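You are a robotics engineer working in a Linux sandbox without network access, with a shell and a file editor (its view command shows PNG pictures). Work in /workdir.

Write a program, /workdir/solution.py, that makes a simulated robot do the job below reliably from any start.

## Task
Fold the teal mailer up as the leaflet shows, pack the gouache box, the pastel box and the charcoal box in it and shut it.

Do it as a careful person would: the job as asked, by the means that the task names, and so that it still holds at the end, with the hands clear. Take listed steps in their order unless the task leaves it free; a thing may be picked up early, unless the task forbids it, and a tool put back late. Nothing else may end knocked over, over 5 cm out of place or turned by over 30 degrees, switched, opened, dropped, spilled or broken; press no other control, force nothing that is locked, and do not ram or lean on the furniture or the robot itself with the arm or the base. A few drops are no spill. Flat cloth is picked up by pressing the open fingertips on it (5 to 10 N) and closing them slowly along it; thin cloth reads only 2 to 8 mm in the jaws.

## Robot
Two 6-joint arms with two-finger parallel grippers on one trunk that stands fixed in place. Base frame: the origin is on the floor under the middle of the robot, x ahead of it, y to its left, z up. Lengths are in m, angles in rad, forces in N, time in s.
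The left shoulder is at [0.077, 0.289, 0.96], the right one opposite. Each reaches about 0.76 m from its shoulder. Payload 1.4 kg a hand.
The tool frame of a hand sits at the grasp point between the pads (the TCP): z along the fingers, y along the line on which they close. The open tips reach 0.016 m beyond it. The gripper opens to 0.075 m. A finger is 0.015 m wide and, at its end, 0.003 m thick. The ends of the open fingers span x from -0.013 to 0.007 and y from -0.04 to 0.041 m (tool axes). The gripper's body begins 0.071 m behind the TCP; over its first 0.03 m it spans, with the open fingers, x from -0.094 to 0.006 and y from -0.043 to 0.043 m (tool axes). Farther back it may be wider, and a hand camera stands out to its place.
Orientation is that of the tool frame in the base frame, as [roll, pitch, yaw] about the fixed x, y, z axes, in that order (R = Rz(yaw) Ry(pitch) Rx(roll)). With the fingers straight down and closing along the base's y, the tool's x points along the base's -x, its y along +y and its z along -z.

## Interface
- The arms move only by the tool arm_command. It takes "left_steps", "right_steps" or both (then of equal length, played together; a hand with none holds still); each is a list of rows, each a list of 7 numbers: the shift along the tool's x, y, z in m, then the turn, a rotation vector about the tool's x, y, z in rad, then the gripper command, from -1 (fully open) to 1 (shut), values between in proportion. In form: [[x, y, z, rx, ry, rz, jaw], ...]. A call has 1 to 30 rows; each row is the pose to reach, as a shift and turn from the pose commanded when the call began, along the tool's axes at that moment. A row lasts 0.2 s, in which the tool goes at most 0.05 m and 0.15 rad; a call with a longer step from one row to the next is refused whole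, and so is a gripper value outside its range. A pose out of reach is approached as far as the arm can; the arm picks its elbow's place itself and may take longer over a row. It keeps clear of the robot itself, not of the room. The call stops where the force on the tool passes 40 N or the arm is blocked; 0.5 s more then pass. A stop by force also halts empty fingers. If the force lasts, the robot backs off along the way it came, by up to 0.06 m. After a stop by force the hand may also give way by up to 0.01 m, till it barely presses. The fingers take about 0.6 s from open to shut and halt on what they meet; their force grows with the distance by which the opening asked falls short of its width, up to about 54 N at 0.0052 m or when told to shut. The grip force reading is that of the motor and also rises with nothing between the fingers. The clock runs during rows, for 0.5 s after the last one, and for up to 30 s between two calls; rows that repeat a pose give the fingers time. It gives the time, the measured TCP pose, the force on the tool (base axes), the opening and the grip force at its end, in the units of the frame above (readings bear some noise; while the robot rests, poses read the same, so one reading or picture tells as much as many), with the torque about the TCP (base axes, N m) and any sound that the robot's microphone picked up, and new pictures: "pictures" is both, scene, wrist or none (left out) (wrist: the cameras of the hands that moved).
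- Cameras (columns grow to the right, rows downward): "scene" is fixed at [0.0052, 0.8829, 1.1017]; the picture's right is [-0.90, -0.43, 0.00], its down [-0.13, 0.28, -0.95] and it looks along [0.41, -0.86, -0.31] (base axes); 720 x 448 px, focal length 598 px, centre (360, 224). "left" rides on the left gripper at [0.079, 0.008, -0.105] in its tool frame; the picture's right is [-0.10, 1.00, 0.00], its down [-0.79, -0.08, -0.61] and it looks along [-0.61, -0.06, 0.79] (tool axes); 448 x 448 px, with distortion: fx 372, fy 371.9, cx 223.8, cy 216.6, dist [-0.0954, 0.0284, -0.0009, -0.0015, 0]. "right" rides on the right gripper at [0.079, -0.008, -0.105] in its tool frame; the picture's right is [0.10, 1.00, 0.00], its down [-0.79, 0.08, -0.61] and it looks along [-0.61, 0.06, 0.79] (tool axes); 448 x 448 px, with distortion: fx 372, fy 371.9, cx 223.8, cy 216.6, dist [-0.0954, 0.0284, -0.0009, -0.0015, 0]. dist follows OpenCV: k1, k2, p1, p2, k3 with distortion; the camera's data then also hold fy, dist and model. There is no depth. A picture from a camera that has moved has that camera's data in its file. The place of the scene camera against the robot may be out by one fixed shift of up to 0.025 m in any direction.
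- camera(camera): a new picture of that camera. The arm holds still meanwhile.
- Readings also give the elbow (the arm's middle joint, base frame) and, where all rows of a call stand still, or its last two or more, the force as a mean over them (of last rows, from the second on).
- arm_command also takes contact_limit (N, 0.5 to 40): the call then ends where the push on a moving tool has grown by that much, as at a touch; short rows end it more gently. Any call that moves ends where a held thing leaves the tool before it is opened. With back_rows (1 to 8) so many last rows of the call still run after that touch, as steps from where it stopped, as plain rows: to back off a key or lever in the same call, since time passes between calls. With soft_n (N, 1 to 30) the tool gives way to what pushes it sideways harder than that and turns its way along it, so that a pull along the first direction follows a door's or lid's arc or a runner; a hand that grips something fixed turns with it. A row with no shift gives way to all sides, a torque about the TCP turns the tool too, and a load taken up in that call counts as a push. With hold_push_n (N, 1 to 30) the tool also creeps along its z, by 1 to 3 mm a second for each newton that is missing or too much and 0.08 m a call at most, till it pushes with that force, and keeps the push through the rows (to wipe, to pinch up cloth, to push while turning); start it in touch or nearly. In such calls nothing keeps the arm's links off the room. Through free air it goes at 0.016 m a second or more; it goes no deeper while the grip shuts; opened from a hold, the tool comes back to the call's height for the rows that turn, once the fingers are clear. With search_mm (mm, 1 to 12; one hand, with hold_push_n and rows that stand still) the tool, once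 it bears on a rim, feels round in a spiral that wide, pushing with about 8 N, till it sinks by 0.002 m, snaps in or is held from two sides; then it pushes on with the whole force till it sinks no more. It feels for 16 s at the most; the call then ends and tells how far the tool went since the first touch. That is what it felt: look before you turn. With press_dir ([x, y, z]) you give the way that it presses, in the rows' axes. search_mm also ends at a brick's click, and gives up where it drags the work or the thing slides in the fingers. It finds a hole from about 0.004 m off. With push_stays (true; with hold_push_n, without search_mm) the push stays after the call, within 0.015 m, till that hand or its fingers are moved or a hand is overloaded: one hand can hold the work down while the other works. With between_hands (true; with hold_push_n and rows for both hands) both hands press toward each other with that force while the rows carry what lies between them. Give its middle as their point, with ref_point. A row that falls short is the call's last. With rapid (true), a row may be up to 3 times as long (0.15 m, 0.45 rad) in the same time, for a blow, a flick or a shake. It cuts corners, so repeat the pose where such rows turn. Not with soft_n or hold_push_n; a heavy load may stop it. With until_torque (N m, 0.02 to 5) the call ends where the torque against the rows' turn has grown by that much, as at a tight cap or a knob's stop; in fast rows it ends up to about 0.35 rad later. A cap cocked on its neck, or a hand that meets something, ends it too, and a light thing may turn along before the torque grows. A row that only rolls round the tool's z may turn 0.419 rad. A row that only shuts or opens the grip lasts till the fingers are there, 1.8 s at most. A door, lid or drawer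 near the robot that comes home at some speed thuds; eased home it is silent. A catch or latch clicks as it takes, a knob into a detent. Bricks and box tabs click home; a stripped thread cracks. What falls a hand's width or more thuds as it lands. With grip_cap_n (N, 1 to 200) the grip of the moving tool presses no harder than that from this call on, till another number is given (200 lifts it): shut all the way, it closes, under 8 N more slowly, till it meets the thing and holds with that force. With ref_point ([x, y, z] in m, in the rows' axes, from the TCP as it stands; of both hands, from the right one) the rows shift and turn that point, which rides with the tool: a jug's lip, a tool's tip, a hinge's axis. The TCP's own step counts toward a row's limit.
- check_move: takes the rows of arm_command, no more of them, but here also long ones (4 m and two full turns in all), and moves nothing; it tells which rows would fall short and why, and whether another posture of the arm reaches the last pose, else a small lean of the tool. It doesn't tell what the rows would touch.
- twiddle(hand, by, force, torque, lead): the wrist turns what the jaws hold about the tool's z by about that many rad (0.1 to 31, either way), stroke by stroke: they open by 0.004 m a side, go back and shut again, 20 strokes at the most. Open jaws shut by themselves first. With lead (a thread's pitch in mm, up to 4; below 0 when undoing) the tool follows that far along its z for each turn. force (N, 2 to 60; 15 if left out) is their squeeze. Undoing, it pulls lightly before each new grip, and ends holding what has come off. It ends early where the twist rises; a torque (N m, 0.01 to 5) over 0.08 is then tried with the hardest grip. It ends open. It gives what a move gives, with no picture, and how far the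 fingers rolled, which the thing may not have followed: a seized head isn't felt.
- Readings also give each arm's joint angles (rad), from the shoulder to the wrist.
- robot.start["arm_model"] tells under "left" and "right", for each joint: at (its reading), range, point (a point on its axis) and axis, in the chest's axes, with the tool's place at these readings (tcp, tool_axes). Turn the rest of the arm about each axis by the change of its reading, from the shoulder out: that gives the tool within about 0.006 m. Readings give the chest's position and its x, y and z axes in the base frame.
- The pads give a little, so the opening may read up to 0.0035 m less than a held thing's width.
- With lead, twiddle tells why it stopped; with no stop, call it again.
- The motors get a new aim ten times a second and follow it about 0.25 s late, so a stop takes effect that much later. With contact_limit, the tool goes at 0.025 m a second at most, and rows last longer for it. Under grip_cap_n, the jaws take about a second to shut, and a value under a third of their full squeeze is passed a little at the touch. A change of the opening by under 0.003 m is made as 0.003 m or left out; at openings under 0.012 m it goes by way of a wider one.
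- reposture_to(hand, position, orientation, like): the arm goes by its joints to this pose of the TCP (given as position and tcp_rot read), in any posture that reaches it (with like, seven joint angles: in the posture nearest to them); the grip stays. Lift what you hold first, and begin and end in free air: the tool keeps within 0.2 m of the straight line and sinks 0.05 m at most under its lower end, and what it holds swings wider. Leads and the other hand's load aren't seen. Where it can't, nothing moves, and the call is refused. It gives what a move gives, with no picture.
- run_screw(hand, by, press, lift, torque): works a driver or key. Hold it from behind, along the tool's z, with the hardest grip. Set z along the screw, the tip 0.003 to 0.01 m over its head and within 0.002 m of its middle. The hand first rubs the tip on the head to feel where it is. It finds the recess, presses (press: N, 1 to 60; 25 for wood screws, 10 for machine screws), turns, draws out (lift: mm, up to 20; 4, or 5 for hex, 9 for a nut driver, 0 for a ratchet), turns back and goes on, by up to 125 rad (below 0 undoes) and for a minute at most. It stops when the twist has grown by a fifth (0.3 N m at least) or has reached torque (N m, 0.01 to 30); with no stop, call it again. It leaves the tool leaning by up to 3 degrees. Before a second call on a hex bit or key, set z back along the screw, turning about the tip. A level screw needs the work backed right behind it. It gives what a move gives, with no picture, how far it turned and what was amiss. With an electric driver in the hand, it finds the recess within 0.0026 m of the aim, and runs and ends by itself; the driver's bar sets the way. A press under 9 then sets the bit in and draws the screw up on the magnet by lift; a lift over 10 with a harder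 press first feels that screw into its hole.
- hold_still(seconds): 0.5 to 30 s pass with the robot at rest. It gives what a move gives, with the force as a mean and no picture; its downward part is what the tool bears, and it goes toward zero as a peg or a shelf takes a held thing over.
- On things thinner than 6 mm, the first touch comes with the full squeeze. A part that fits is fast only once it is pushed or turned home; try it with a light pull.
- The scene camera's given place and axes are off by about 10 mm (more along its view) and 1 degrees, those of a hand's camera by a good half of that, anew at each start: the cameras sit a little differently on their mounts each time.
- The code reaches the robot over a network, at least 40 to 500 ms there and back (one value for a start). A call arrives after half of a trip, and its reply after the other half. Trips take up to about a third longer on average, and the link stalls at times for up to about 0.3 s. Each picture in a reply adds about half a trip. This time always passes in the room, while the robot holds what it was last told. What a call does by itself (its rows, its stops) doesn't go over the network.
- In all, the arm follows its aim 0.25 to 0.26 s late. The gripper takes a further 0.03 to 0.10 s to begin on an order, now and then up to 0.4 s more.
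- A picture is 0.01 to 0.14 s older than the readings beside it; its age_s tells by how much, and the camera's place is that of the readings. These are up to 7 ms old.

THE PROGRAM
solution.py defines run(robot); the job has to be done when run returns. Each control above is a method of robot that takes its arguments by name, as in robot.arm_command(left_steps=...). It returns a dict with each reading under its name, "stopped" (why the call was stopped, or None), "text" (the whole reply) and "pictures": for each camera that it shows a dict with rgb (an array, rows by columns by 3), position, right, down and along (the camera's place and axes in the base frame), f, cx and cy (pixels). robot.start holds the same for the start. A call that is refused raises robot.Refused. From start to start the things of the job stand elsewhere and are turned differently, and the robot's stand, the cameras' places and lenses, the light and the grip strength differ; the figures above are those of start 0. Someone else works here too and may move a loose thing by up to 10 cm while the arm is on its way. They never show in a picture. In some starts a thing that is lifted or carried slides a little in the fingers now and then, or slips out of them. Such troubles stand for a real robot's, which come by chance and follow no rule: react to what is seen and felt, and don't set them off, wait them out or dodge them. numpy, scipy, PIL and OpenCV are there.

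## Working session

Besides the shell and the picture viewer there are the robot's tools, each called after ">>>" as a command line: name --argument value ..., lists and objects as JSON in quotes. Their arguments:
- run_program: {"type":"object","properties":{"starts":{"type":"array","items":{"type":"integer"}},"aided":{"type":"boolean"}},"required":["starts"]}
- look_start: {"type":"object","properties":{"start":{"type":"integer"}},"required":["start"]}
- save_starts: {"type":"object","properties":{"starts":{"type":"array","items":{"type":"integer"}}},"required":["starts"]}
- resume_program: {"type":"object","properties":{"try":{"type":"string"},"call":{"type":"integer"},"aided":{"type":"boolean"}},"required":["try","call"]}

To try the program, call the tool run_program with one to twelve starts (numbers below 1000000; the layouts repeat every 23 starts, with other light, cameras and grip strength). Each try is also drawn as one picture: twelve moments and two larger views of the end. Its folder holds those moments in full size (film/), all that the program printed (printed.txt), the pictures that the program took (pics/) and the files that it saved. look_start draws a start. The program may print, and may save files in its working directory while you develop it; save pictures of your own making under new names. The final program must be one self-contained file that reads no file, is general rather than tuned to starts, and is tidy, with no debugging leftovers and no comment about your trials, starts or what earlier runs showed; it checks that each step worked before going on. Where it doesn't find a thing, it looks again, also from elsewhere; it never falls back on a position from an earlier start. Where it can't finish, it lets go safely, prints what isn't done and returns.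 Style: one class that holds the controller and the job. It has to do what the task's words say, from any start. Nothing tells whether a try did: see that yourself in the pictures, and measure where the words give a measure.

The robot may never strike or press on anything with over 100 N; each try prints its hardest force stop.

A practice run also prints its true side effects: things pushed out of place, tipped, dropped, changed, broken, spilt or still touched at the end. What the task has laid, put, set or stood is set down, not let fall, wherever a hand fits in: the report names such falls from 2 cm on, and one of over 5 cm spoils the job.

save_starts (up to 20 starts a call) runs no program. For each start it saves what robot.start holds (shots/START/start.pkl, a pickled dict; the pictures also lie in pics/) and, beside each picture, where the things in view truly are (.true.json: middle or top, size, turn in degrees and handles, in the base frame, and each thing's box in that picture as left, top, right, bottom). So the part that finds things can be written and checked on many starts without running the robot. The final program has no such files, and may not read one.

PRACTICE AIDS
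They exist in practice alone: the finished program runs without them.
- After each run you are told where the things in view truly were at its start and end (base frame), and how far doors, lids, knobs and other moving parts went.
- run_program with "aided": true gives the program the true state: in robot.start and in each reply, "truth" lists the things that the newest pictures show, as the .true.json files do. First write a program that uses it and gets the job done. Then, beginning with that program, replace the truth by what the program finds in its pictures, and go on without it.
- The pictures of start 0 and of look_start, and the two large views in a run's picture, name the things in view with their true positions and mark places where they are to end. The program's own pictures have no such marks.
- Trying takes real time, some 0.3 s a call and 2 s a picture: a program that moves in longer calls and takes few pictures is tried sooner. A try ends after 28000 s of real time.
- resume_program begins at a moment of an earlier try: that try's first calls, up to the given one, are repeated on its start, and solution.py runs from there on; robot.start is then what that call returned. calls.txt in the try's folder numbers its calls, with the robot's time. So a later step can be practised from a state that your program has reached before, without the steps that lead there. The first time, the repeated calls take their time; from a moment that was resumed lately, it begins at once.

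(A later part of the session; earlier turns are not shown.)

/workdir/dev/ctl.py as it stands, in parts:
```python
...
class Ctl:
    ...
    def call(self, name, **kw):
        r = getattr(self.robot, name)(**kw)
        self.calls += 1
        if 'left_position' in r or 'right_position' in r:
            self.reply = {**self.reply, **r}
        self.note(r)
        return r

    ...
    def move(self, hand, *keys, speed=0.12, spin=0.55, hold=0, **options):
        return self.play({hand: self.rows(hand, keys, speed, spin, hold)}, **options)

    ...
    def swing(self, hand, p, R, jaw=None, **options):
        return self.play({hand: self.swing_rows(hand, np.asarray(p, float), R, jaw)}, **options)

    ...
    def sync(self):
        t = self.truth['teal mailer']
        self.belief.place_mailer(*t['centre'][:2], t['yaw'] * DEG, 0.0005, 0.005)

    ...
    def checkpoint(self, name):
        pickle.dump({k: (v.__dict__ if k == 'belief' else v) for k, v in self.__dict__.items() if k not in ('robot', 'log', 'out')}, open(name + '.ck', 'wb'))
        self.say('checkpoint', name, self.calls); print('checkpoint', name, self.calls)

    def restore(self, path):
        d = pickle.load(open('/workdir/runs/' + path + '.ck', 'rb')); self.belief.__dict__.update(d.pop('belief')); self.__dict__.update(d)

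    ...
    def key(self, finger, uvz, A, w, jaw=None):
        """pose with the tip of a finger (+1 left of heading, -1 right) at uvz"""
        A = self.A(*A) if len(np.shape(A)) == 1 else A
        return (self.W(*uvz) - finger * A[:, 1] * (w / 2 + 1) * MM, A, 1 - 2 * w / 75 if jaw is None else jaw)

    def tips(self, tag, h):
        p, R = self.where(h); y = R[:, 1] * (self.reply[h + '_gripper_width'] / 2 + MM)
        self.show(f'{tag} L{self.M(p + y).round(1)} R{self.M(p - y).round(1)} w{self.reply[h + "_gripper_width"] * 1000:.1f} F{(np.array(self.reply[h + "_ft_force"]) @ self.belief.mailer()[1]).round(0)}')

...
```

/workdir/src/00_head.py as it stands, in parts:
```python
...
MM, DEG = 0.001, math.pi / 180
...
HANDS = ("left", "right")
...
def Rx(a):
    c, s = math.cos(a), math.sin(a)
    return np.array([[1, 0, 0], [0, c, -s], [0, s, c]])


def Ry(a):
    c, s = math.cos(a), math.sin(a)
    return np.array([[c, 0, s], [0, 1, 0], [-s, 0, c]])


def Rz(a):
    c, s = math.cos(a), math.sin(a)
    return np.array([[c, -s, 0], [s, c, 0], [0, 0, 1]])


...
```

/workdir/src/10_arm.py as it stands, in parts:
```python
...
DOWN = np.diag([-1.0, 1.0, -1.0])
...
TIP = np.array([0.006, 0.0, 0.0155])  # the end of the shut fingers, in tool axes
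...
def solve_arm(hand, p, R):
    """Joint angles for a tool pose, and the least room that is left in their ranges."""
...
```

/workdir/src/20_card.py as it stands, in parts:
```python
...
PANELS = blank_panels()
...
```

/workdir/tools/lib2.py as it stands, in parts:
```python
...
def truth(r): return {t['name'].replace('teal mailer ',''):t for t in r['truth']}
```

View /workdir/view/a.png

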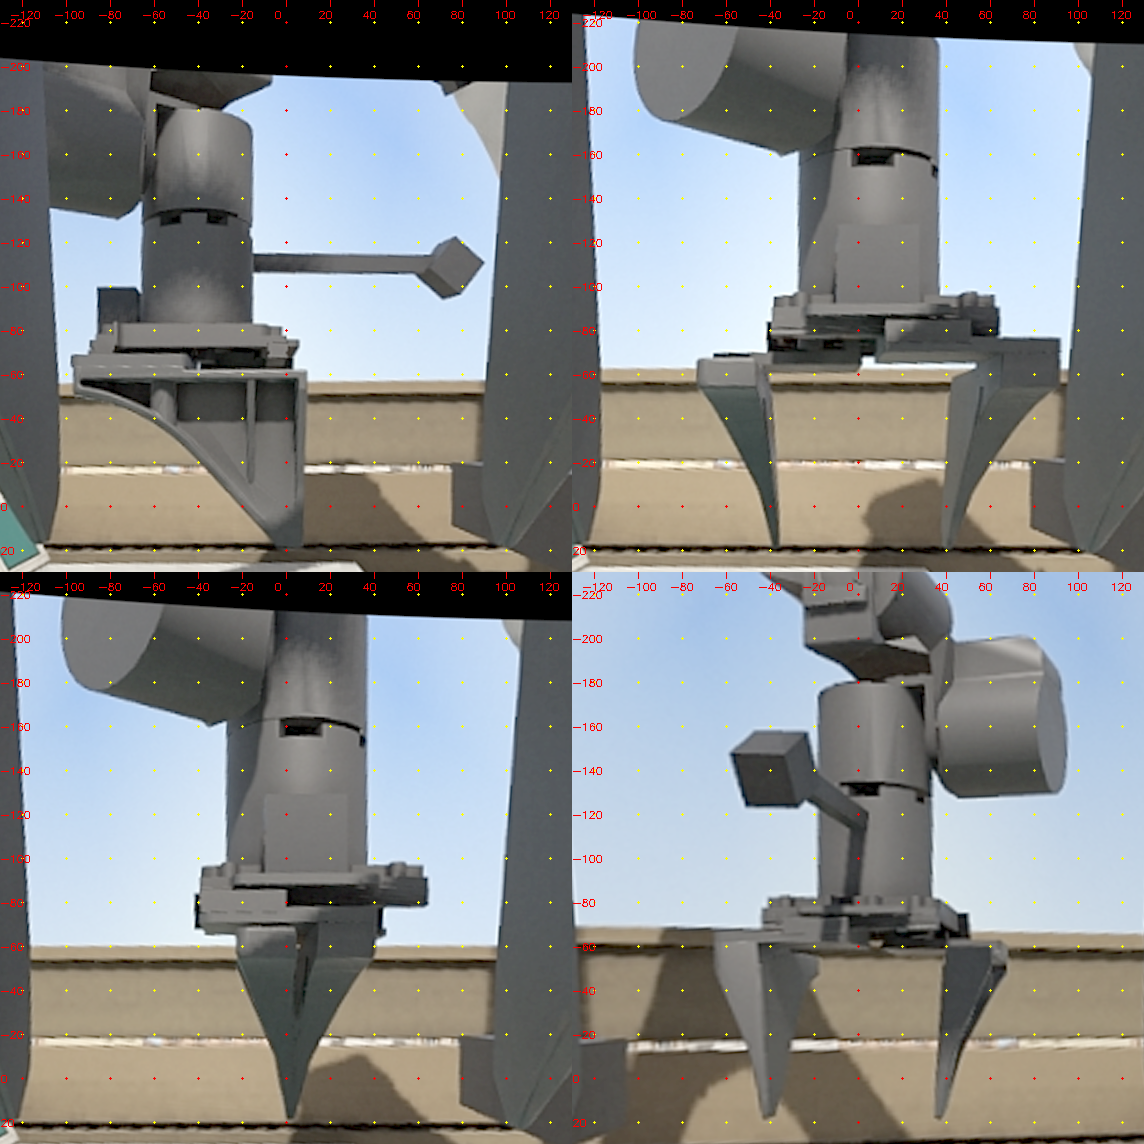

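```bash
cd /workdir
cat > dev/e12.py <<'E'
def exp(c):
    c.restore('006_start1/cal')
    h = 'left'
    for name, ui, v, span in (('left front ear', -86, -85, 63), ('left inner wall', -163, 0, 74)):
        for top in (12, 25, 40):
            c.sync()
            w = min(75, span + 8)
            K = lambda z, roll, w, jaw=None, du=0: c.key(-1, (ui + du, v, z), (90, 2, roll), w, jaw)
            du = -3 if w < span + 6 else 0
            c.swing(h, *K(40, -2.8, w, du=du))
            c.move(h, K(10, -2.8, w, du=du), hold=1)
            c.move(h, K(-22, -2.8, w, du=du), speed=0.03, hold=1); c.tips('press', h)
            c.move(h, K(-22, -2.8, span + 1), hold=2); c.tips('near', h)
            c.move(h, K(-22, -1.5, span, 1), hold=1, grip_cap_n=4); c.tips('grip', h)
            for a in (top / 2, top):
                c.move(h, K(-22, a, span, 1), spin=0.3); c.tips(f'a{a}', h)
            c.move(h, K(-22, top, span, -1), grip_cap_n=200); c.tips('open', h)
            c.move(h, K(50, top, span, -1)); c.tips('up', h)
            if abs(c.truth[name]['now']) > 3: break
    c.call('hold_still', seconds=20); c.call('camera', camera='left'); c.tips('wait', h)
    c.checkpoint('a')
E
./mk dev/e12.py
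```

```text
(no output)
```

>>> resume_program --try "006_start1" --call 27 --aided true

```text
start 1: the program ran to its end; ended at 148 s after 47 calls; force stops 0; side effects: none; picture: runs/018_start1/film.png
truly, at the start (base frame, m): teal mailer middle [0.419, 0.068, 0.741], turned -85.0 degrees; gouache box middle [0.509, -0.245, 0.748], turned -118.0 degrees; teal mailer inside top [0.423, 0.069, 0.743], turned -85.0 degrees; pastel box middle [0.284, -0.202, 0.748], turned 100.0 degrees; charcoal box middle [0.386, -0.265, 0.748], turned -82.0 degrees; teal mailer front wall middle [0.328, 0.06, 0.741], turned to 0.0 degrees (shut 90.0, open 0.0); teal mailer right inner wall middle [0.439, -0.136, 0.741], turned to 0.0 degrees (shut 90.0, open 0.0); teal mailer right front ear middle [0.34, -0.061, 0.741], turned to -0.0 degrees (shut 90.0, open 0.0); teal mailer right wall top middle [0.435, -0.1, 0.741], turned to 0.0 degrees (shut 90.0, open 0.0); teal mailer left front ear middle [0.317, 0.18, 0.741], turned to -0.0 degrees (shut 90.0, open 0.0); teal mailer right outer wall middle [0.432, -0.063, 0.741], turned to -0.0 degrees (shut 90.0, open 0.0); teal mailer left outer wall middle [0.407, 0.2, 0.741], turned to -0.0 degrees (shut 90.0, open 0.0); teal mailer right back ear middle [0.522, -0.044, 0.741], turned to 0.0 degrees (shut 90.0, open 0.0); teal mailer left wall top middle [0.404, 0.236, 0.741], turned to 0.0 degrees (shut 90.0, open 0.0); teal mailer back wall middle [0.512, 0.077, 0.741], turned to -0.0 degrees (shut 90.0, open 0.0); leaflet middle [0.694, -0.328, 0.873], turned -90.0 degrees
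truly, at the end (base frame, m): teal mailer middle [0.416, 0.078, 0.742], turned -86.0 degrees; gouache box middle [0.509, -0.245, 0.748], turned -118.0 degrees; teal mailer inside top [0.42, 0.078, 0.743], turned -86.0 degrees; pastel box middle [0.284, -0.202, 0.748], turned 100.0 degrees; charcoal box middle [0.386, -0.265, 0.748], turned -82.0 degrees; teal mailer left inner wall middle [0.402, 0.282, 0.747], turned to 10.5 degrees (shut 90.0, open 0.0); teal mailer left wall top middle [0.404, 0.246, 0.742], turned to -0.9 degrees (shut 90.0, open 0.0); teal mailer left outer wall middle [0.407, 0.21, 0.742], turned to 0.1 degrees (shut 90.0, open 0.0); teal mailer left back ear middle [0.498, 0.205, 0.742], turned to 0.1 degrees (shut 90.0, open 0.0); teal mailer left front ear middle [0.316, 0.192, 0.745], turned to 8.3 degrees (shut 90.0, open 0.0); teal mailer left lid wing middle [0.591, 0.202, 0.742], turned to 0.0 degrees (shut 90.0, open 0.0); teal mailer back wall middle [0.508, 0.084, 0.742], turned to -0.0 degrees (shut 90.0, open 0.0); teal mailer front wall middle [0.324, 0.072, 0.742], turned to 0.0 degrees (shut 90.0, open 0.0); green segment middle [0.379, 0.479, 0.752], turned 94.0 degrees; orange triangle middle [0.485, 0.481, 0.752], turned 0.0 degrees; teal mailer right inner wall middle [0.43, -0.127, 0.742], turned to 0.0 degrees (shut 90.0, open 0.0)
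truly, parts that move: teal mailer front wall turns from 90 (shut) to 0 (open) degrees: 0 at the start, 0 to 0 on the way, 0 at the end; teal mailer right inner wall turns from 90 (shut) to 0 (open) degrees: 0 at the start, 0 to 0 on the way, 0 at the end; teal mailer right front ear turns from 90 (shut) to 0 (open) degrees: -0 at the start, -0 to 0.1 on the way, 0.1 at the end; teal mailer right wall top turns from 90 (shut) to 0 (open) degrees: 0 at the start, 0 to 0 on the way, -0 at the end; teal mailer left front ear turns from 90 (shut) to 0 (open) degrees: -0 at the start, -0 to 17.8 on the way, 8.3 at the end; teal mailer right outer wall turns from 90 (shut) to 0 (open) degrees: -0 at the start, -0 to -0 on the way, 0 at the end; teal mailer left outer wall turns from 90 (shut) to 0 (open) degrees: -0 at the start, -0.1 to 0.1 on the way, 0.1 at the end; teal mailer right back ear turns from 90 (shut) to 0 (open) degrees: 0 at the start, 0 to 0 on the way, 0 at the end
checkpoint a 74
```

```bash
cd /workdir && cat $(ls -d runs/* | tail -1)/log.txt | sed 's/ tilt0//'
```

```text
press L[-159.8  -83.6   -1.2] R[-87.  -83.6   1.9] w70.8 F[-1. -4. 21.] #30 t62 | box[0. 0. 1.] 0 
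near L[-156.7  -83.7   -1.1] R[-90.3 -83.9   1.7] w64.4 F[-4. -2. 20.] #31 t64 | box[-3. -1.  2.] 0 
grip L[-153.3  -83.5   -0.6] R[-90.4 -83.7   1.4] w61.0 F[-5. -0. 19.] #32 t66 | box[-3. -1.  2.] 0 
a6.0 L[-152.6  -83.5    7.8] R[-90.4 -83.6   1.6] w60.5 F[-3. -0. 17.] #33 t67 | box[-3. -1.  2.] 0 lfe=9
a12 L[-151.   -83.3   14.5] R[-90.1 -83.3   1.7] w60.3 F[-4. -2. 16.] #34 t68 | box[-3. -1.  2.] 0 lfe=16
open L[-163.4  -83.2   19.9] R[-89.4 -83.6   1.7] w74.3 F[-3.  1. 17.] #35 t69 | box[-3. -1.  2.] 0 
up L[-159.2  -85.2   63.7] R[-84.2 -85.   46.6] w75.0 F[-1.  0. -2.] #36 t71 | box[-2. -1.  2.] 0 
press L[-159.3  -84.3   -1.2] R[-86.5 -84.2   2.1] w70.8 F[-1. -3. 22.] #39 t75 | box[0. 0. 2.] 0 
near L[-154.4  -84.8   -1. ] R[-88.3 -84.8   1.7] w64.2 F[-4. -2. 20.] #40 t77 | box[-3.  0.  2.] 0 
grip L[-153.8  -84.7   -0.5] R[-89.9 -84.9   1.6] w61.9 F[-4.  0. 20.] #41 t78 | box[-3. -1.  2.] 0 
a12.5 L[-151.2  -84.6   15.7] R[-89.6 -84.6   1.7] w61.2 F[-5. -3. 16.] #42 t80 | box[-3. -1.  2.] 0 lfe=18
a25 L[-135.6  -83.    21.2] R[-94.3 -82.8   2. ] w43.5 F[-2. -2. 12.] #43 t82 | box[-4. -1.  2.] -1 lfe=8
open L[-160.8  -82.3   37.4] R[-93.2 -83.5   2. ] w74.3 F[-1.  1. 15.] #44 t84 | box[-5. -1.  2.] -1 lfe=8
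up L[-153.1  -86.2   79.4] R[-83.5 -85.2  46.4] w75.0 F[-0.  0. -2.] #45 t85 | box[-4. -1.  2.] -1 lfe=8
press L[-244.1    1.2   -1.1] R[-167.4    1.6    2.2] w74.7 F[-0. -5. 14.] #48 t91 | box[0. 0. 2.] 0 lfe=8
near L[-243.3    1.2   -0.9] R[-166.4    1.5    2. ] w75.0 F[ 1. -0. 14.] #49 t92 | box[0. 0. 2.] 0 lfe=8
grip L[-238.3    1.4   -0.7] R[-168.     1.7    1.6] w68.3 F[-2.  1. 13.] #50 t93 | box[-2.  0.  2.] 0 lfe=8
a6.0 L[-237.9    1.4    7.7] R[-167.9    1.7    1.4] w68.3 F[-2. -1. 14.] #51 t94 | box[-2.  0.  2.] 0 lfe=8 liw=6 lwt=2
a12 L[-236.4    1.4   15.6] R[-167.7    1.7    1.7] w68.1 F[-3. -4. 13.] #52 t96 | box[-2.  0.  2.] 0 lfe=8 liw=9 lwt=6
open L[-242.2    1.9   17.9] R[-167.5    1.7    1.6] w74.5 F[-2. -2. 13.] #53 t97 | box[-2.  0.  2.] 0 lfe=8
up L[-241.5   -1.3   64.8] R[-166.3   -1.1   48.4] w75.0 F[ 1.  3. -2.] #54 t98 | box[-2. -1.  2.] 0 lfe=8
press L[-243.8    1.5   -1.1] R[-166.8    1.7    1.8] w75.0 F[ 0. -3. 15.] #57 t103 | box[0. 0. 2.] 0 lfe=8
near L[-242.5    1.2   -1.2] R[-165.5    1.2    1.6] w75.0 F[-0. -2. 15.] #58 t104 | box[0. 0. 2.] 0 lfe=8
grip L[-238.5    1.8   -1.1] R[-167.8    1.7    1.3] w68.8 F[-3.  0. 13.] #59 t106 | box[-1.  0.  2.] 0 lfe=8
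a12.5 L[-236.3    1.7   16.6] R[-167.8    1.7    1.7] w68.1 F[-1. -1. 13.] #60 t108 | box[-1.  0.  1.] 0 lfe=8 liw=9 lwt=6
a25 L[-230.6    1.8   31.9] R[-167.4    2.     2. ] w67.9 F[-2. -3. 11.] #61 t110 | box[-1.  0.  1.] 0 lfe=8 liw=17 lwt=12
open L[-236.2    2.4   35. ] R[-167.4    2.1    1.6] w74.5 F[-0. -2. 10.] #62 t110 | box[-1.  0.  1.] 0 lfe=8 liw=1
up L[-235.6   -0.9   83.1] R[-166.1   -0.1   49.9] w75.0 F[ 1. -0. -2.] #63 t112 | box[-1.  0.  2.] 0 lfe=8 liw=1
press L[-243.3    1.1   -1.2] R[-166.7    0.9    2.1] w74.7 F[ 1. -5. 15.] #66 t117 | box[0. 0. 2.] 0 lfe=8 liw=1
near L[-242.9    0.8   -1.1] R[-165.9    0.7    1.8] w75.0 F[ 0. -1. 14.] #67 t118 | box[0. 0. 2.] 0 lfe=8 liw=1
grip L[-238.7    1.2   -1.1] R[-167.5    1.     1.2] w69.2 F[-2. -4. 14.] #68 t119 | box[-2.  0.  2.] 0 lfe=8 liw=1
a20.0 L[-233.5    1.5   25.8] R[-167.     1.4    1.6] w68.8 F[-2. -5. 13.] #69 t122 | box[-2.  0.  2.] 0 lfe=8 liw=14 lwt=11
a40 L[-213.4    2.2   36.9] R[-175.6    2.3    3.4] w48.5 F[3. 4. 1.] #70 t124 | box[-2.  0.  2.] 0 lfe=8 liw=11 lwt=-1
open L[-229.6    3.7   54.1] R[-173.9    2.7    1.9] w74.3 F[1. 0. 8.] #71 t126 | box[-2.  0.  2.] 0 lfe=8 liw=10 lwt=-1
up L[-223.9   -1.7   98.1] R[-165.5   -0.5   47.9] w75.0 F[-2. -1. -2.] #72 t127 | box[-1.  0.  2.] 0 lfe=8 liw=10 lwt=-1
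wait L[-223.7   -1.4   98.4] R[-165.2   -0.    48.3] w75.0 F[-0.  0. -1.] #74 t148 | box[-1.  0.  2.] 0 lfe=8 liw=10 lwt=-1
checkpoint a 74
```

```bash
cd /workdir
cat > tools/lay.py <<'E'
import sys,json,glob,cv2,numpy as np
sys.path.insert(0,'tools'); from lib2 import *
tiles=[]
for n in range(23):
    T={}
    for f in glob.glob(f'shots/{n}/pics/*.true.json'):
        for t in json.load(open(f))['things']: T[t['name']]=t
    im=np.full((210,280,3),255,np.uint8); S=200
    px=lambda p:np.int32(np.c_[140-np.asarray(p)[:,1]*S,200-np.asarray(p)[:,0]*S])
    for name,t in T.items():
        if name.startswith('teal mailer ') or 'size' not in t or 'centre' not in t: continue
        c=np.array(t['centre'][:2]); R=Rz(t.get('yaw',0)*DEG)[:2,:2]
        if name=='teal mailer':
            for P in PANELS.values(): cv2.polylines(im,[px(c+P[3]@R.T)],True,(140,140,0))
        else:
            q=np.array([[1,1],[1,-1],[-1,-1],[-1,1]])*np.array(t['size'][:2])/2
            cv2.polylines(im,[px(c+q@R.T)],True,(0,0,255) if name.endswith(' box') else (0,0,0))
            if name=='leaflet':
                a=R@[1,0]; b=R@[0,1]
                for d in (-0.474,0.126): cv2.polylines(im,[px([c+b*d-a*2,c+b*d+a*2])],False,(150,150,150))
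    cv2.polylines(im,[px([[0.17,-.45],[0.17,.45]])],False,(255,0,0))
    for s in(-1,1): cv2.circle(im,tuple(map(int,px([[.06,.3*s]])[0])),4,(255,0,0),-1)
    cv2.putText(im,str(n),(2,14),0,.5,(0,0,0)); cv2.rectangle(im,(0,0),(279,209),(200,200,200))
    m=T.get('teal mailer',{}); l=T.get('leaflet',{})
    print(n,m.get('centre',[0,0])[:2],m.get('yaw'),'|',l.get('centre',[0,0])[:2],l.get('yaw'))
    tiles.append(im)
tiles+=[tiles[0]*0]*2
cv2.imwrite('view/a.png',np.vstack([np.hstack(tiles[i:i+5]) for i in range(0,25,5)]))
E
python3 tools/lay.py
```

```text
0 [0.401, 0.204] -21.0 | [0, 0] None
1 [0.419, 0.068] -85.0 | [0.694, -0.328] -90.0
2 [0.304, 0.169] -104.0 | [0, 0] None
3 [0.441, 0.113] -63.0 | [0, 0] None
4 [0.372, 0.177] -39.0 | [0, 0] None
5 [0.29, 0.204] -60.0 | [0, 0] None
6 [0.363, 0.122] -106.0 | [0, 0] None
7 [0.405, 0.099] -101.0 | [0, 0] None
8 [0.422, 0.113] -79.0 | [0, 0] None
9 [0.356, 0.16] -84.0 | [0.684, -0.189] -91.0
10 [0.301, 0.126] -23.0 | [0, 0] None
11 [0.435, 0.226] 28.0 | [0, 0] None
12 [0.457, 0.079] -69.0 | [0, 0] None
13 [0.346, 0.093] -76.0 | [0, 0] None
14 [0.448, 0.154] -85.0 | [0, 0] None
15 [0.327, 0.127] -24.0 | [0, 0] None
16 [0.503, 0.145] 5.0 | [0, 0] None
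17 [0.431, -0.035] -56.0 | [0, 0] None
18 [0.328, 0.04] -63.0 | [0, 0] None
19 [0.511, 0.183] 13.0 | [0, 0] None
20 [0.344, 0.182] -86.0 | [0, 0] None
21 [0.324, 0.179] -33.0 | [0, 0] None
22 [0.492, 0.084] -53.0 | [0, 0] None
```

View /workdir/view/a.png

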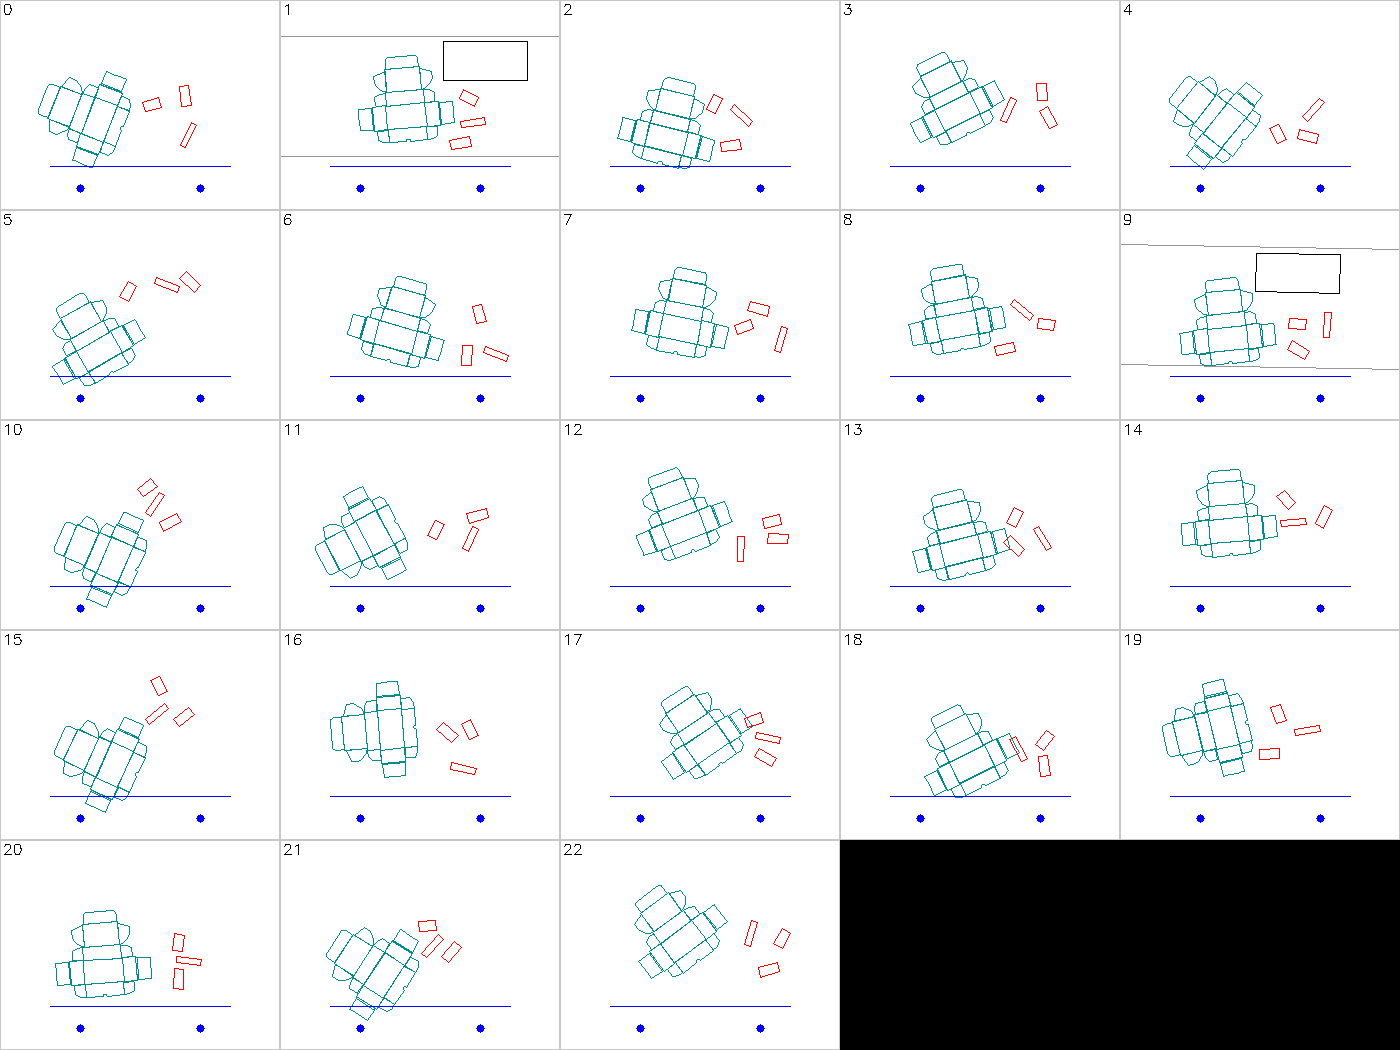

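```bash
cd /workdir && cat > tools/top.py <<'E'
import sys,pickle,cv2,numpy as np
sys.path.insert(0,'tools'); from lib2 import *
tiles=[]; S=200
Y,X=np.meshgrid((140-np.arange(280))/S,(200-np.arange(210))/S); P=np.stack([X,Y,X*0+.74],-1)
for n in range(23):
    st=pickle.load(open(f'shots/{n}/start.pkl','rb')); im=np.zeros((210,280,3),np.uint8)
    for cam in ('scene','right','left'):
        p=st['pictures'][cam]; L=(P-p['position'])@np.array([p['right'],p['down'],p['along']]).T
        x,y=L[...,0]/L[...,2],L[...,1]/L[...,2]; r=x*x+y*y; g=1+(-.0954*r+.0284*r*r if cam!='scene' else 0)
        u,v=(x*g*p['f']+p['cx']).astype(np.float32),(y*g*p['f']+p['cy']).astype(np.float32); rgb=np.asarray(p['rgb'])
        ok=(L[...,2]>0)&(u>0)&(v>0)&(u<rgb.shape[1]-1)&(v<rgb.shape[0]-1)
        w=cv2.remap(rgb,u,v,cv2.INTER_LINEAR); ok&=w.astype(int).sum(2)>im.astype(int).sum(2)*.8
        im[ok]=w[ok]
    for s in(-1,1): cv2.circle(im,(int(140-.3*s*S),int(200-.06*S)),4,(0,0,255),-1)
    cv2.circle(im,(140,int(200-.38*S)),3,(255,0,0),-1)
    cv2.putText(im,str(n),(2,14),0,.5,(255,0,0),2); cv2.rectangle(im,(0,0),(279,209),(200,0,200)); tiles.append(im)
tiles+=[tiles[0]*0]*2
cv2.imwrite('view/a.png',np.vstack([np.hstack(tiles[i:i+5]) for i in range(0,25,5)])[...,::-1])
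E
python3 tools/top.py
```

```text
(no output)
```

View /workdir/view/a.png

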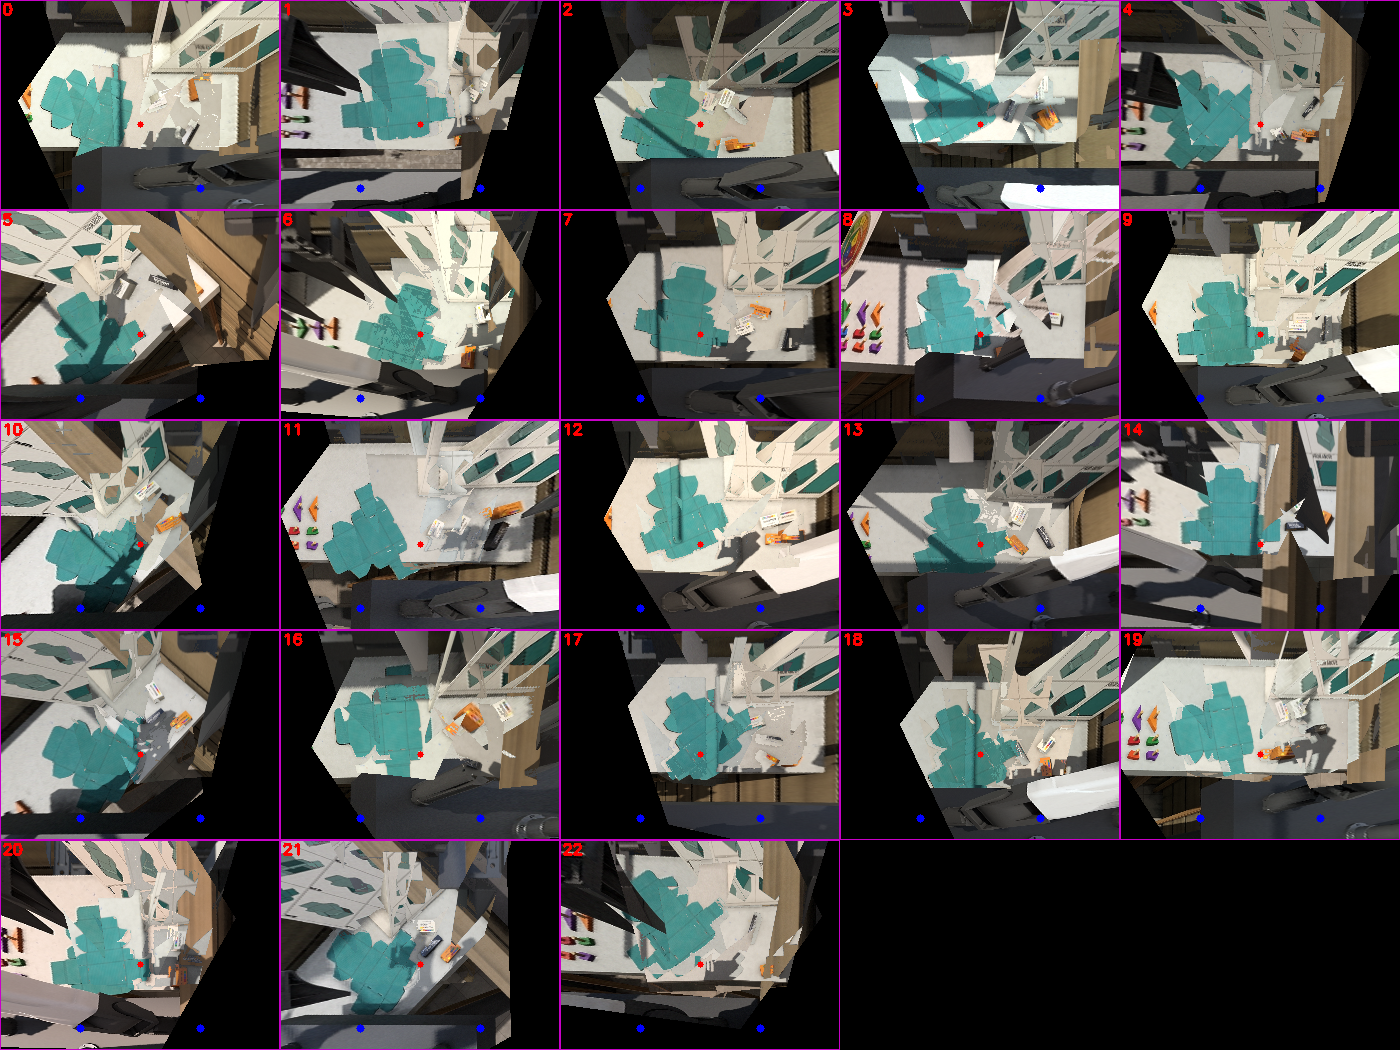

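```bash
cd /workdir && cat > tools/reach1.py <<'E'
import sys; sys.path.insert(0,'tools'); from lib2 import *
def hand_axes(h,l=0,r=0): return Rz(h*DEG)@Ry(-l*DEG)@Rx(r*DEG)@DOWN
def marg(hand,x,y,yaw,keys):
    A=Rz(yaw*DEG); m=9
    for uvz,a in keys:
        R=A@hand_axes(*a); p=np.array([x,y,.74])+A@(np.array(uvz)*MM)-R@TIP
        m=min(m,solve_arm(hand,p,R)[1])
    return m
def table(name,variants):
    print(name)
    for x,y in ((.34,.06),(.40,.06),(.46,.06),(.36,.14),(.40,-.02)):
        print(' ',x,y,' '.join('%d:%s%.2f'%((yaw,)+max(((h[0],marg(h,x,y,yaw,k)) for h in HANDS for k in variants),key=lambda t:t[1])) for yaw in (-120,-105,-90,-75,-60,-45,-30,-15,0)))
if __name__=='__main__':
    sg=lambda hd:1 if hd==180 else -1
    table('front roll',[[((u,-92,0),(hd,2,-3*sg(hd))),((u,-86,22),(hd,2,38*sg(hd)))] for u in(-70,70) for hd in(0,180)])
    table('front pinch',[[((u,-85,20),(hd,0,-48*sg(hd))),((u,-59,30),(hd,0,0)),((u,-50,30),(hd,0,18*sg(hd)))] for u in(-60,60) for hd in(0,180)])
    table('tuck roll',[[((u,270,0),(hd,2,3*sg(hd))),((u,264,22),(hd,2,-38*sg(hd)))] for u in(-40,40) for hd in(0,180)])
    for s in(-1,1):
        table('wing roll %d'%s,[[((s*115,195,0),(hd,2,0)),((s*110,195,22),(hd,2,-s*hd/90*32))] for hd in(-90,90)])
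        table('inner roll %d'%s,[[((s*204,0,0),(hd,2,0)),((s*198,0,22),(hd,2,-s*hd/90*36))] for hd in(-90,90)])
E
python3 tools/reach1.py
```

```text
front roll
  0.34 0.06 -120:r0.65 -105:r0.39 -90:l0.35 -75:l0.50 -60:l0.70 -45:l0.88 -30:l0.88 -15:l0.85 0:l0.77
  0.4 0.06 -120:r0.40 -105:r0.10 -90:l0.15 -75:l0.30 -60:l0.49 -45:l0.74 -30:l0.85 -15:l0.75 0:l0.65
  0.46 0.06 -120:r-0.08 -105:l-0.21 -90:l-0.01 -75:l0.03 -60:l0.25 -45:l0.50 -30:l0.73 -15:l0.55 0:l0.28
  0.36 0.14 -120:l0.26 -105:l0.28 -90:l0.35 -75:l0.45 -60:l0.60 -45:l0.81 -30:l0.87 -15:l0.81 0:l0.73
  0.4 -0.02 -120:r0.48 -105:r0.26 -90:r0.09 -75:l0.20 -60:l0.45 -45:l0.73 -30:l0.59 -15:l0.32 0:r0.21
front pinch
  0.34 0.06 -120:l0.33 -105:r0.50 -90:l0.46 -75:l0.68 -60:l0.74 -45:l0.39 -30:r0.23 -15:r0.27 0:r0.33
  0.4 0.06 -120:r0.35 -105:r0.29 -90:l0.45 -75:l0.52 -60:l0.61 -45:l0.44 -30:r0.09 -15:r0.12 0:r0.16
  0.46 0.06 -120:l0.17 -105:l0.25 -90:l0.25 -75:l0.33 -60:l0.42 -45:l0.47 -30:r-0.21 -15:r0.00 0:r-0.18
  0.36 0.14 -120:l0.09 -105:l0.31 -90:l0.50 -75:l0.50 -60:l0.71 -45:l0.72 -30:l0.38 -15:l0.07 0:r-0.04
  0.4 -0.02 -120:r0.57 -105:r0.47 -90:r0.39 -75:l0.40 -60:l0.51 -45:r0.28 -30:r0.32 -15:r0.37 0:r0.45
tuck roll
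  0.34 0.06 -120:r-0.35 -105:r-0.37 -90:l-0.50 -75:l-0.05 -60:l-0.00 -45:l0.52 -30:l0.81 -15:l0.87 0:l0.81
  0.4 0.06 -120:r-0.37 -105:r-0.93 -90:l-1.08 -75:l-0.64 -60:l-0.11 -45:l-0.08 -30:l0.52 -15:l0.84 0:l0.85
  0.46 0.06 -120:r-0.88 -105:r-1.50 -90:l-1.66 -75:l-1.24 -60:l-0.70 -45:l-0.33 -30:l-0.08 -15:l0.59 0:l0.71
  0.36 0.14 -120:r-0.58 -105:l-0.79 -90:l-0.54 -75:l-0.18 -60:l0.06 -45:l0.32 -30:l0.71 -15:l0.89 0:l0.87
  0.4 -0.02 -120:r-0.20 -105:r-0.71 -90:r-1.19 -75:l-0.81 -60:l-0.28 -45:l-0.19 -30:l0.46 -15:l0.74 0:l0.61
wing roll -1
  0.34 0.06 -120:l-0.71 -105:l-0.64 -90:l-0.47 -75:l-0.20 -60:l0.02 -45:l0.20 -30:l0.34 -15:l0.47 0:l0.34
  0.4 0.06 -120:l-1.03 -105:l-1.03 -90:l-0.83 -75:l-0.63 -60:l-0.40 -45:l-0.16 -30:l0.13 -15:l0.31 0:l0.45
  0.46 0.06 -120:l-1.07 -105:l-1.06 -90:l-0.86 -75:l-0.65 -60:l-0.42 -45:l-0.34 -30:l-0.08 -15:l0.10 0:l0.28
  0.36 0.14 -120:l-0.55 -105:l-0.41 -90:l-0.33 -75:l-0.15 -60:l0.06 -45:l0.22 -30:l0.33 -15:l0.43 0:l0.40
  0.4 -0.02 -120:r-0.76 -105:l-0.90 -90:l-0.69 -75:l-0.47 -60:l-0.33 -45:l-0.12 -30:l0.07 -15:l0.24 0:l0.41
inner roll -1
  0.34 0.06 -120:l0.83 -105:l0.84 -90:l0.71 -75:l0.61 -60:l0.47 -45:l0.31 -30:l0.37 -15:l0.56 0:l0.65
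  0.4 0.06 -120:l0.50 -105:l0.72 -90:l0.60 -75:l0.50 -60:l0.43 -45:l0.40 -30:l0.41 -15:l0.42 0:l0.47
  0.46 0.06 -120:l-0.09 -105:l0.39 -90:l0.43 -75:l0.33 -60:l0.28 -45:l0.25 -30:l0.26 -15:l0.25 0:l0.28
  0.36 0.14 -120:l0.79 -105:l0.91 -90:l0.90 -75:l0.78 -60:l0.55 -45:l0.34 -30:l0.18 -15:l0.29 0:l0.49
  0.4 -0.02 -120:l0.30 -105:l0.44 -90:l0.35 -75:l0.28 -60:l0.25 -45:r0.29 -30:r0.62 -15:r0.50 0:r0.41
wing roll 1
  0.34 0.06 -120:r-0.14 -105:r-0.33 -90:l-0.47 -75:l-0.27 -60:l-0.07 -45:l0.13 -30:l0.31 -15:l0.66 0:l0.68
  0.4 0.06 -120:r-0.38 -105:r-0.68 -90:l-0.73 -75:l-0.70 -60:l-0.57 -45:l-0.36 -30:l-0.07 -15:l0.29 0:l0.67
  0.46 0.06 -120:r-0.90 -105:l-1.15 -90:l-1.23 -75:l-1.22 -60:l-1.11 -45:l-0.92 -30:l-0.64 -15:l-0.29 0:l0.20
  0.36 0.14 -120:l-0.50 -105:l-0.64 -90:l-0.65 -75:l-0.45 -60:l-0.25 -45:l-0.06 -30:l0.17 -15:l0.61 0:l0.68
  0.4 -0.02 -120:r-0.32 -105:r-0.54 -90:r-0.76 -75:r-0.96 -60:l-0.97 -45:l-0.70 -30:l-0.36 -15:l0.08 0:l0.50
inner roll 1
  0.34 0.06 -120:l0.48 -105:r0.30 -90:r0.35 -75:r0.43 -60:r0.54 -45:r0.20 -30:r-0.25 -15:l-0.15 0:l0.10
  0.4 0.06 -120:l0.19 -105:r0.16 -90:r0.20 -75:r0.24 -60:r0.11 -45:r-0.34 -30:r-0.55 -15:r-0.55 0:l-0.44
  0.46 0.06 -120:r0.04 -105:r-0.11 -90:r-0.17 -75:r-0.23 -60:r-0.40 -45:r-0.79 -30:r-0.64 -15:r-1.09 0:l-1.01
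  0.36 0.14 -120:l0.82 -105:l0.68 -90:l0.36 -75:l0.11 -60:l0.22 -45:l0.02 -30:l-0.10 -15:l-0.01 0:l0.17
  0.4 -0.02 -120:r0.34 -105:r0.39 -90:r0.48 -75:r0.59 -60:r0.41 -45:r-0.04 -30:r-0.38 -15:r-0.24 0:r-0.59
```

```bash
cd /workdir && cat > dev/e13.py <<'E'
def exp(c):
    c.restore('006_start1/cal')
    h = 'left'; name = 'front wall'
    c.sync()
    K = lambda z, tilt, w, jaw=None, v=-54: c.key(1, (-60, v, z), (0, 2, -tilt), w, jaw)
    c.swing(h, *K(40, -2.8, 75))
    c.move(h, K(10, -2.8, 75), hold=1)
    c.move(h, K(-26, -2.8, 75), speed=0.03, hold=1); c.tips('press', h)
    c.move(h, K(-26, -1.5, 70, 1), hold=2, grip_cap_n=6); c.tips('grip', h)
    for a in (6, 12, 20, 33):
        c.move(h, K(-26, a, 70, 1), spin=0.3); c.tips(f'a{a} g{c.reply[h + "_grasp_force"]}', h)
    c.move(h, K(-26, 33, 75), grip_cap_n=200); c.tips('open', h)
    c.checkpoint('a')
    for k in range(3):
        w = min(75, 66.5 * math.cos(c.truth[name]['now'] * DEG) + 14)
        c.move(h, K(-26, 0, w)); c.tips('back', h)
        c.move(h, K(-26, 0, w - 9, 1), hold=2, grip_cap_n=8); c.tips(f'grip g{c.reply[h + "_grasp_force"]}', h)
        for a in (15, 30):
            w = c.reply[h + '_gripper_width'] * 1000
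            c.move(h, K(-26, a, w, 1), spin=0.3); c.tips(f'a{a} g{c.reply[h + "_grasp_force"]}', h)
        c.move(h, K(-26, 30, min(75, w + 25)), grip_cap_n=200); c.tips('open', h)
        if c.truth[name]['now'] > 75: break
    c.checkpoint('b')
E
./mk dev/e13.py
```

```text
(no output)
```

>>> resume_program --try "006_start1" --call 27 --aided true

```text
start 1: the program ran to its end; ended at 101 s after 24 calls; force stops 0; side effects: gift box is still touched; gift box front is still touched; picture: runs/019_start1/film.png
truly, at the start (base frame, m): teal mailer middle [0.419, 0.068, 0.741], turned -85.0 degrees; gouache box middle [0.509, -0.245, 0.748], turned -118.0 degrees; teal mailer inside top [0.423, 0.069, 0.743], turned -85.0 degrees; pastel box middle [0.284, -0.202, 0.748], turned 100.0 degrees; charcoal box middle [0.386, -0.265, 0.748], turned -82.0 degrees; teal mailer front wall middle [0.328, 0.06, 0.741], turned to 0.0 degrees (shut 90.0, open 0.0); teal mailer right inner wall middle [0.439, -0.136, 0.741], turned to 0.0 degrees (shut 90.0, open 0.0); teal mailer right front ear middle [0.34, -0.061, 0.741], turned to -0.0 degrees (shut 90.0, open 0.0); teal mailer right wall top middle [0.435, -0.1, 0.741], turned to 0.0 degrees (shut 90.0, open 0.0); teal mailer left front ear middle [0.317, 0.18, 0.741], turned to -0.0 degrees (shut 90.0, open 0.0); teal mailer right outer wall middle [0.432, -0.063, 0.741], turned to -0.0 degrees (shut 90.0, open 0.0); teal mailer left outer wall middle [0.407, 0.2, 0.741], turned to -0.0 degrees (shut 90.0, open 0.0); teal mailer right back ear middle [0.522, -0.044, 0.741], turned to 0.0 degrees (shut 90.0, open 0.0); teal mailer left wall top middle [0.404, 0.236, 0.741], turned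 to 0.0 degrees (shut 90.0, open 0.0); teal mailer back wall middle [0.512, 0.077, 0.741], turned to -0.0 degrees (shut 90.0, open 0.0); leaflet middle [0.694, -0.328, 0.873], turned -90.0 degrees
truly, at the end (base frame, m): teal mailer middle [0.399, 0.068, 0.742], turned -84.0 degrees; gouache box middle [0.509, -0.245, 0.748], turned -118.0 degrees; teal mailer inside top [0.403, 0.068, 0.743], turned -84.0 degrees; pastel box middle [0.284, -0.202, 0.748], turned 100.0 degrees; charcoal box middle [0.386, -0.265, 0.748], turned -82.0 degrees; teal mailer front wall middle [0.308, 0.058, 0.743], turned to 2.1 degrees (shut 90.0, open 0.0); teal mailer left front ear middle [0.295, 0.178, 0.743], turned to 0.0 degrees (shut 90.0, open 0.0); teal mailer left outer wall middle [0.385, 0.199, 0.742], turned to 0.1 degrees (shut 90.0, open 0.0); teal mailer left wall top middle [0.381, 0.236, 0.742], turned to -0.0 degrees (shut 90.0, open 0.0); teal mailer left inner wall middle [0.377, 0.272, 0.742], turned to -0.0 degrees (shut 90.0, open 0.0); teal mailer back wall middle [0.491, 0.078, 0.742], turned to -0.2 degrees (shut 90.0, open 0.0); teal mailer left back ear middle [0.477, 0.198, 0.742], turned to 0.0 degrees (shut 90.0, open 0.0); teal mailer right front ear middle [0.322, -0.063, 0.743], turned to -0.0 degrees (shut 90.0, open 0.0); teal mailer right outer wall middle [0.414, -0.064, 0.742], turned to 0.2 degrees (shut 90.0, open 0.0); teal mailer right wall top middle [0.418, -0.1, 0.742], turned to -0.1 degrees (shut 90.0, open 0.0); teal mailer right inner wall middle [0.422, -0.136, 0.742], turned to -0.1 degrees (shut 90.0, open 0.0)
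truly, parts that move: teal mailer front wall turns from 90 (shut) to 0 (open) degrees: 0 at the start, 0 to 13.7 on the way, 2.1 at the end; teal mailer right inner wall turns from 90 (shut) to 0 (open) degrees: 0 at the start, -0.1 to 0 on the way, -0.1 at the end; teal mailer right front ear turns from 90 (shut) to 0 (open) degrees: -0 at the start, -0 to -0 on the way, -0 at the end; teal mailer right wall top turns from 90 (shut) to 0 (open) degrees: 0 at the start, -0.1 to 0 on the way, -0.1 at the end; teal mailer left front ear turns from 90 (shut) to 0 (open) degrees: -0 at the start, -0 to -0 on the way, 0 at the end; teal mailer right outer wall turns from 90 (shut) to 0 (open) degrees: -0 at the start, -0 to 0.2 on the way, 0.2 at the end; teal mailer left outer wall turns from 90 (shut) to 0 (open) degrees: -0 at the start, -0 to 0.2 on the way, 0.1 at the end; teal mailer right back ear turns from 90 (shut) to 0 (open) degrees: 0 at the start, 0 to 0.1 on the way, 0.1 at the end
checkpoint a 36
checkpoint b 51
```

```bash
cd /workdir && cat $(ls -d runs/* | tail -1)/log.txt | sed 's/ tilt0//'
```

```text
press L[-59.5 -53.1   3. ] R[ -59.  -130.    -0.6] w75.0 F[-2. -3. 24.] #30 t64 | box[0. 0. 1.] 0 
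grip L[-59.8 -56.3   1.7] R[ -59.3 -126.1   -0.8] w67.9 F[-1. -8. 20.] #31 t65 | box[0. 0. 2.] 0 
a6 g4.5 L[-59.7 -56.1   1.4] R[ -59.4 -125.4    7.8] w67.6 F[-1. -9. 17.] #32 t66 | box[0. 0. 1.] 0 fw=8
a12 g3.8 L[-59.3 -55.9   1.5] R[ -58.9 -124.2   15. ] w67.6 F[ 1. -4. 15.] #33 t68 | box[0. 0. 1.] 0 fw=14
a20 g0.1 L[-57.4 -59.5   2.2] R[ -57.6 -105.8   17.8] w46.9 F[0. 1. 8.] #34 t70 | box[-0. -1.  2.] 1 fw=2
a33 g0.0 L[-57.3 -66.3   3.2] R[-57.8 -86.6  15.3] w21.6 F[-4. -3.  8.] #35 t72 | box[-0. -5.  2.] 1 fw=2
open L[-59.2 -65.4   1.4] R[ -58.4 -127.5   46.1] w74.5 F[-0. -1. 10.] #36 t73 | box[-1. -7.  2.] 1 fw=2
checkpoint a 36
back L[-60.2 -66.3   1.6] R[ -59.1 -142.5    4.6] w74.3 F[ 2. -6. 22.] #37 t75 | box[-1. -7.  2.] 1 fw=2
grip g22.5 L[-60.2 -66.6   1.5] R[ -59.5 -132.3    3.1] w63.7 F[-1. -6. 22.] #38 t76 | box[-1. -7.  2.] 1 fw=2
a15 g0.1 L[-58.1 -71.6   2.4] R[-58.  -90.5   7.2] w17.5 F[ 3.  4. 10.] #39 t80 | box[ -1. -11.   2.] 1 fw=4
a30 g0.2 L[-58.7 -73.7   2.1] R[-58.7 -75.4   3.1] w0.0 F[-2. -5.  8.] #40 t82 | box[ -0. -14.   2.] 1 fw=3
open L[-59.  -71.7   1.3] R[ -58.1 -107.9   26.3] w42.1 F[3. 2. 9.] #41 t84 | box[ -0. -13.   2.] 1 fw=3
back L[-59.8 -72.5   1.7] R[ -58.5 -148.5    6.1] w74.1 F[ 4. -5. 23.] #42 t86 | box[ -0. -13.   2.] 1 fw=3
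grip g22.2 L[-60.1 -72.3   1.9] R[ -59.4 -138.1    4.9] w63.9 F[ 5. -9. 22.] #43 t87 | box[ -0. -13.   2.] 1 fw=3
a15 g0.2 L[-59.  -73.2   1.8] R[ -58.6 -114.3   14.2] w40.9 F[ 4.  0. 12.] #44 t89 | box[ -0. -14.   2.] 1 fw=3
a30 g22.9 L[-59.3 -78.7   2.6] R[-59.3 -80.4   3.6] w0.0 F[-2. -5.  6.] #45 t91 | box[ -1. -18.   2.] 1 fw=3
open L[-60.  -76.    1.4] R[ -58.5 -130.9   39.7] w64.9 F[ 0. -3. 11.] #46 t92 | box[ -1. -18.   2.] 1 fw=3
back L[-61.1 -76.1   1.6] R[ -59.7 -151.9    7.5] w74.1 F[ 3. -6. 22.] #47 t94 | box[ -1. -17.   2.] 1 fw=3
grip g0.1 L[-60.8 -76.7   1.7] R[ -60.1 -130.1    4. ] w51.5 F[ 2. -4. 20.] #48 t95 | box[ -1. -17.   2.] 1 fw=2
a15 g0.1 L[-59.9 -78.2   1.8] R[-59.8 -99.2   8.1] w20.0 F[-1. -4. 13.] #49 t97 | box[ -1. -18.   2.] 1 fw=2
a30 g36.5 L[-60.  -79.2   1.2] R[-60.  -80.9   2.3] w0.0 F[-2. -8.  9.] #50 t99 | box[ -1. -21.   2.] 1 fw=2
open L[-60.2 -78.    1.5] R[ -59.1 -115.4   28.5] w44.2 F[2. 0. 8.] #51 t100 | box[ -2. -20.   2.] 1 fw=2
checkpoint b 51
```

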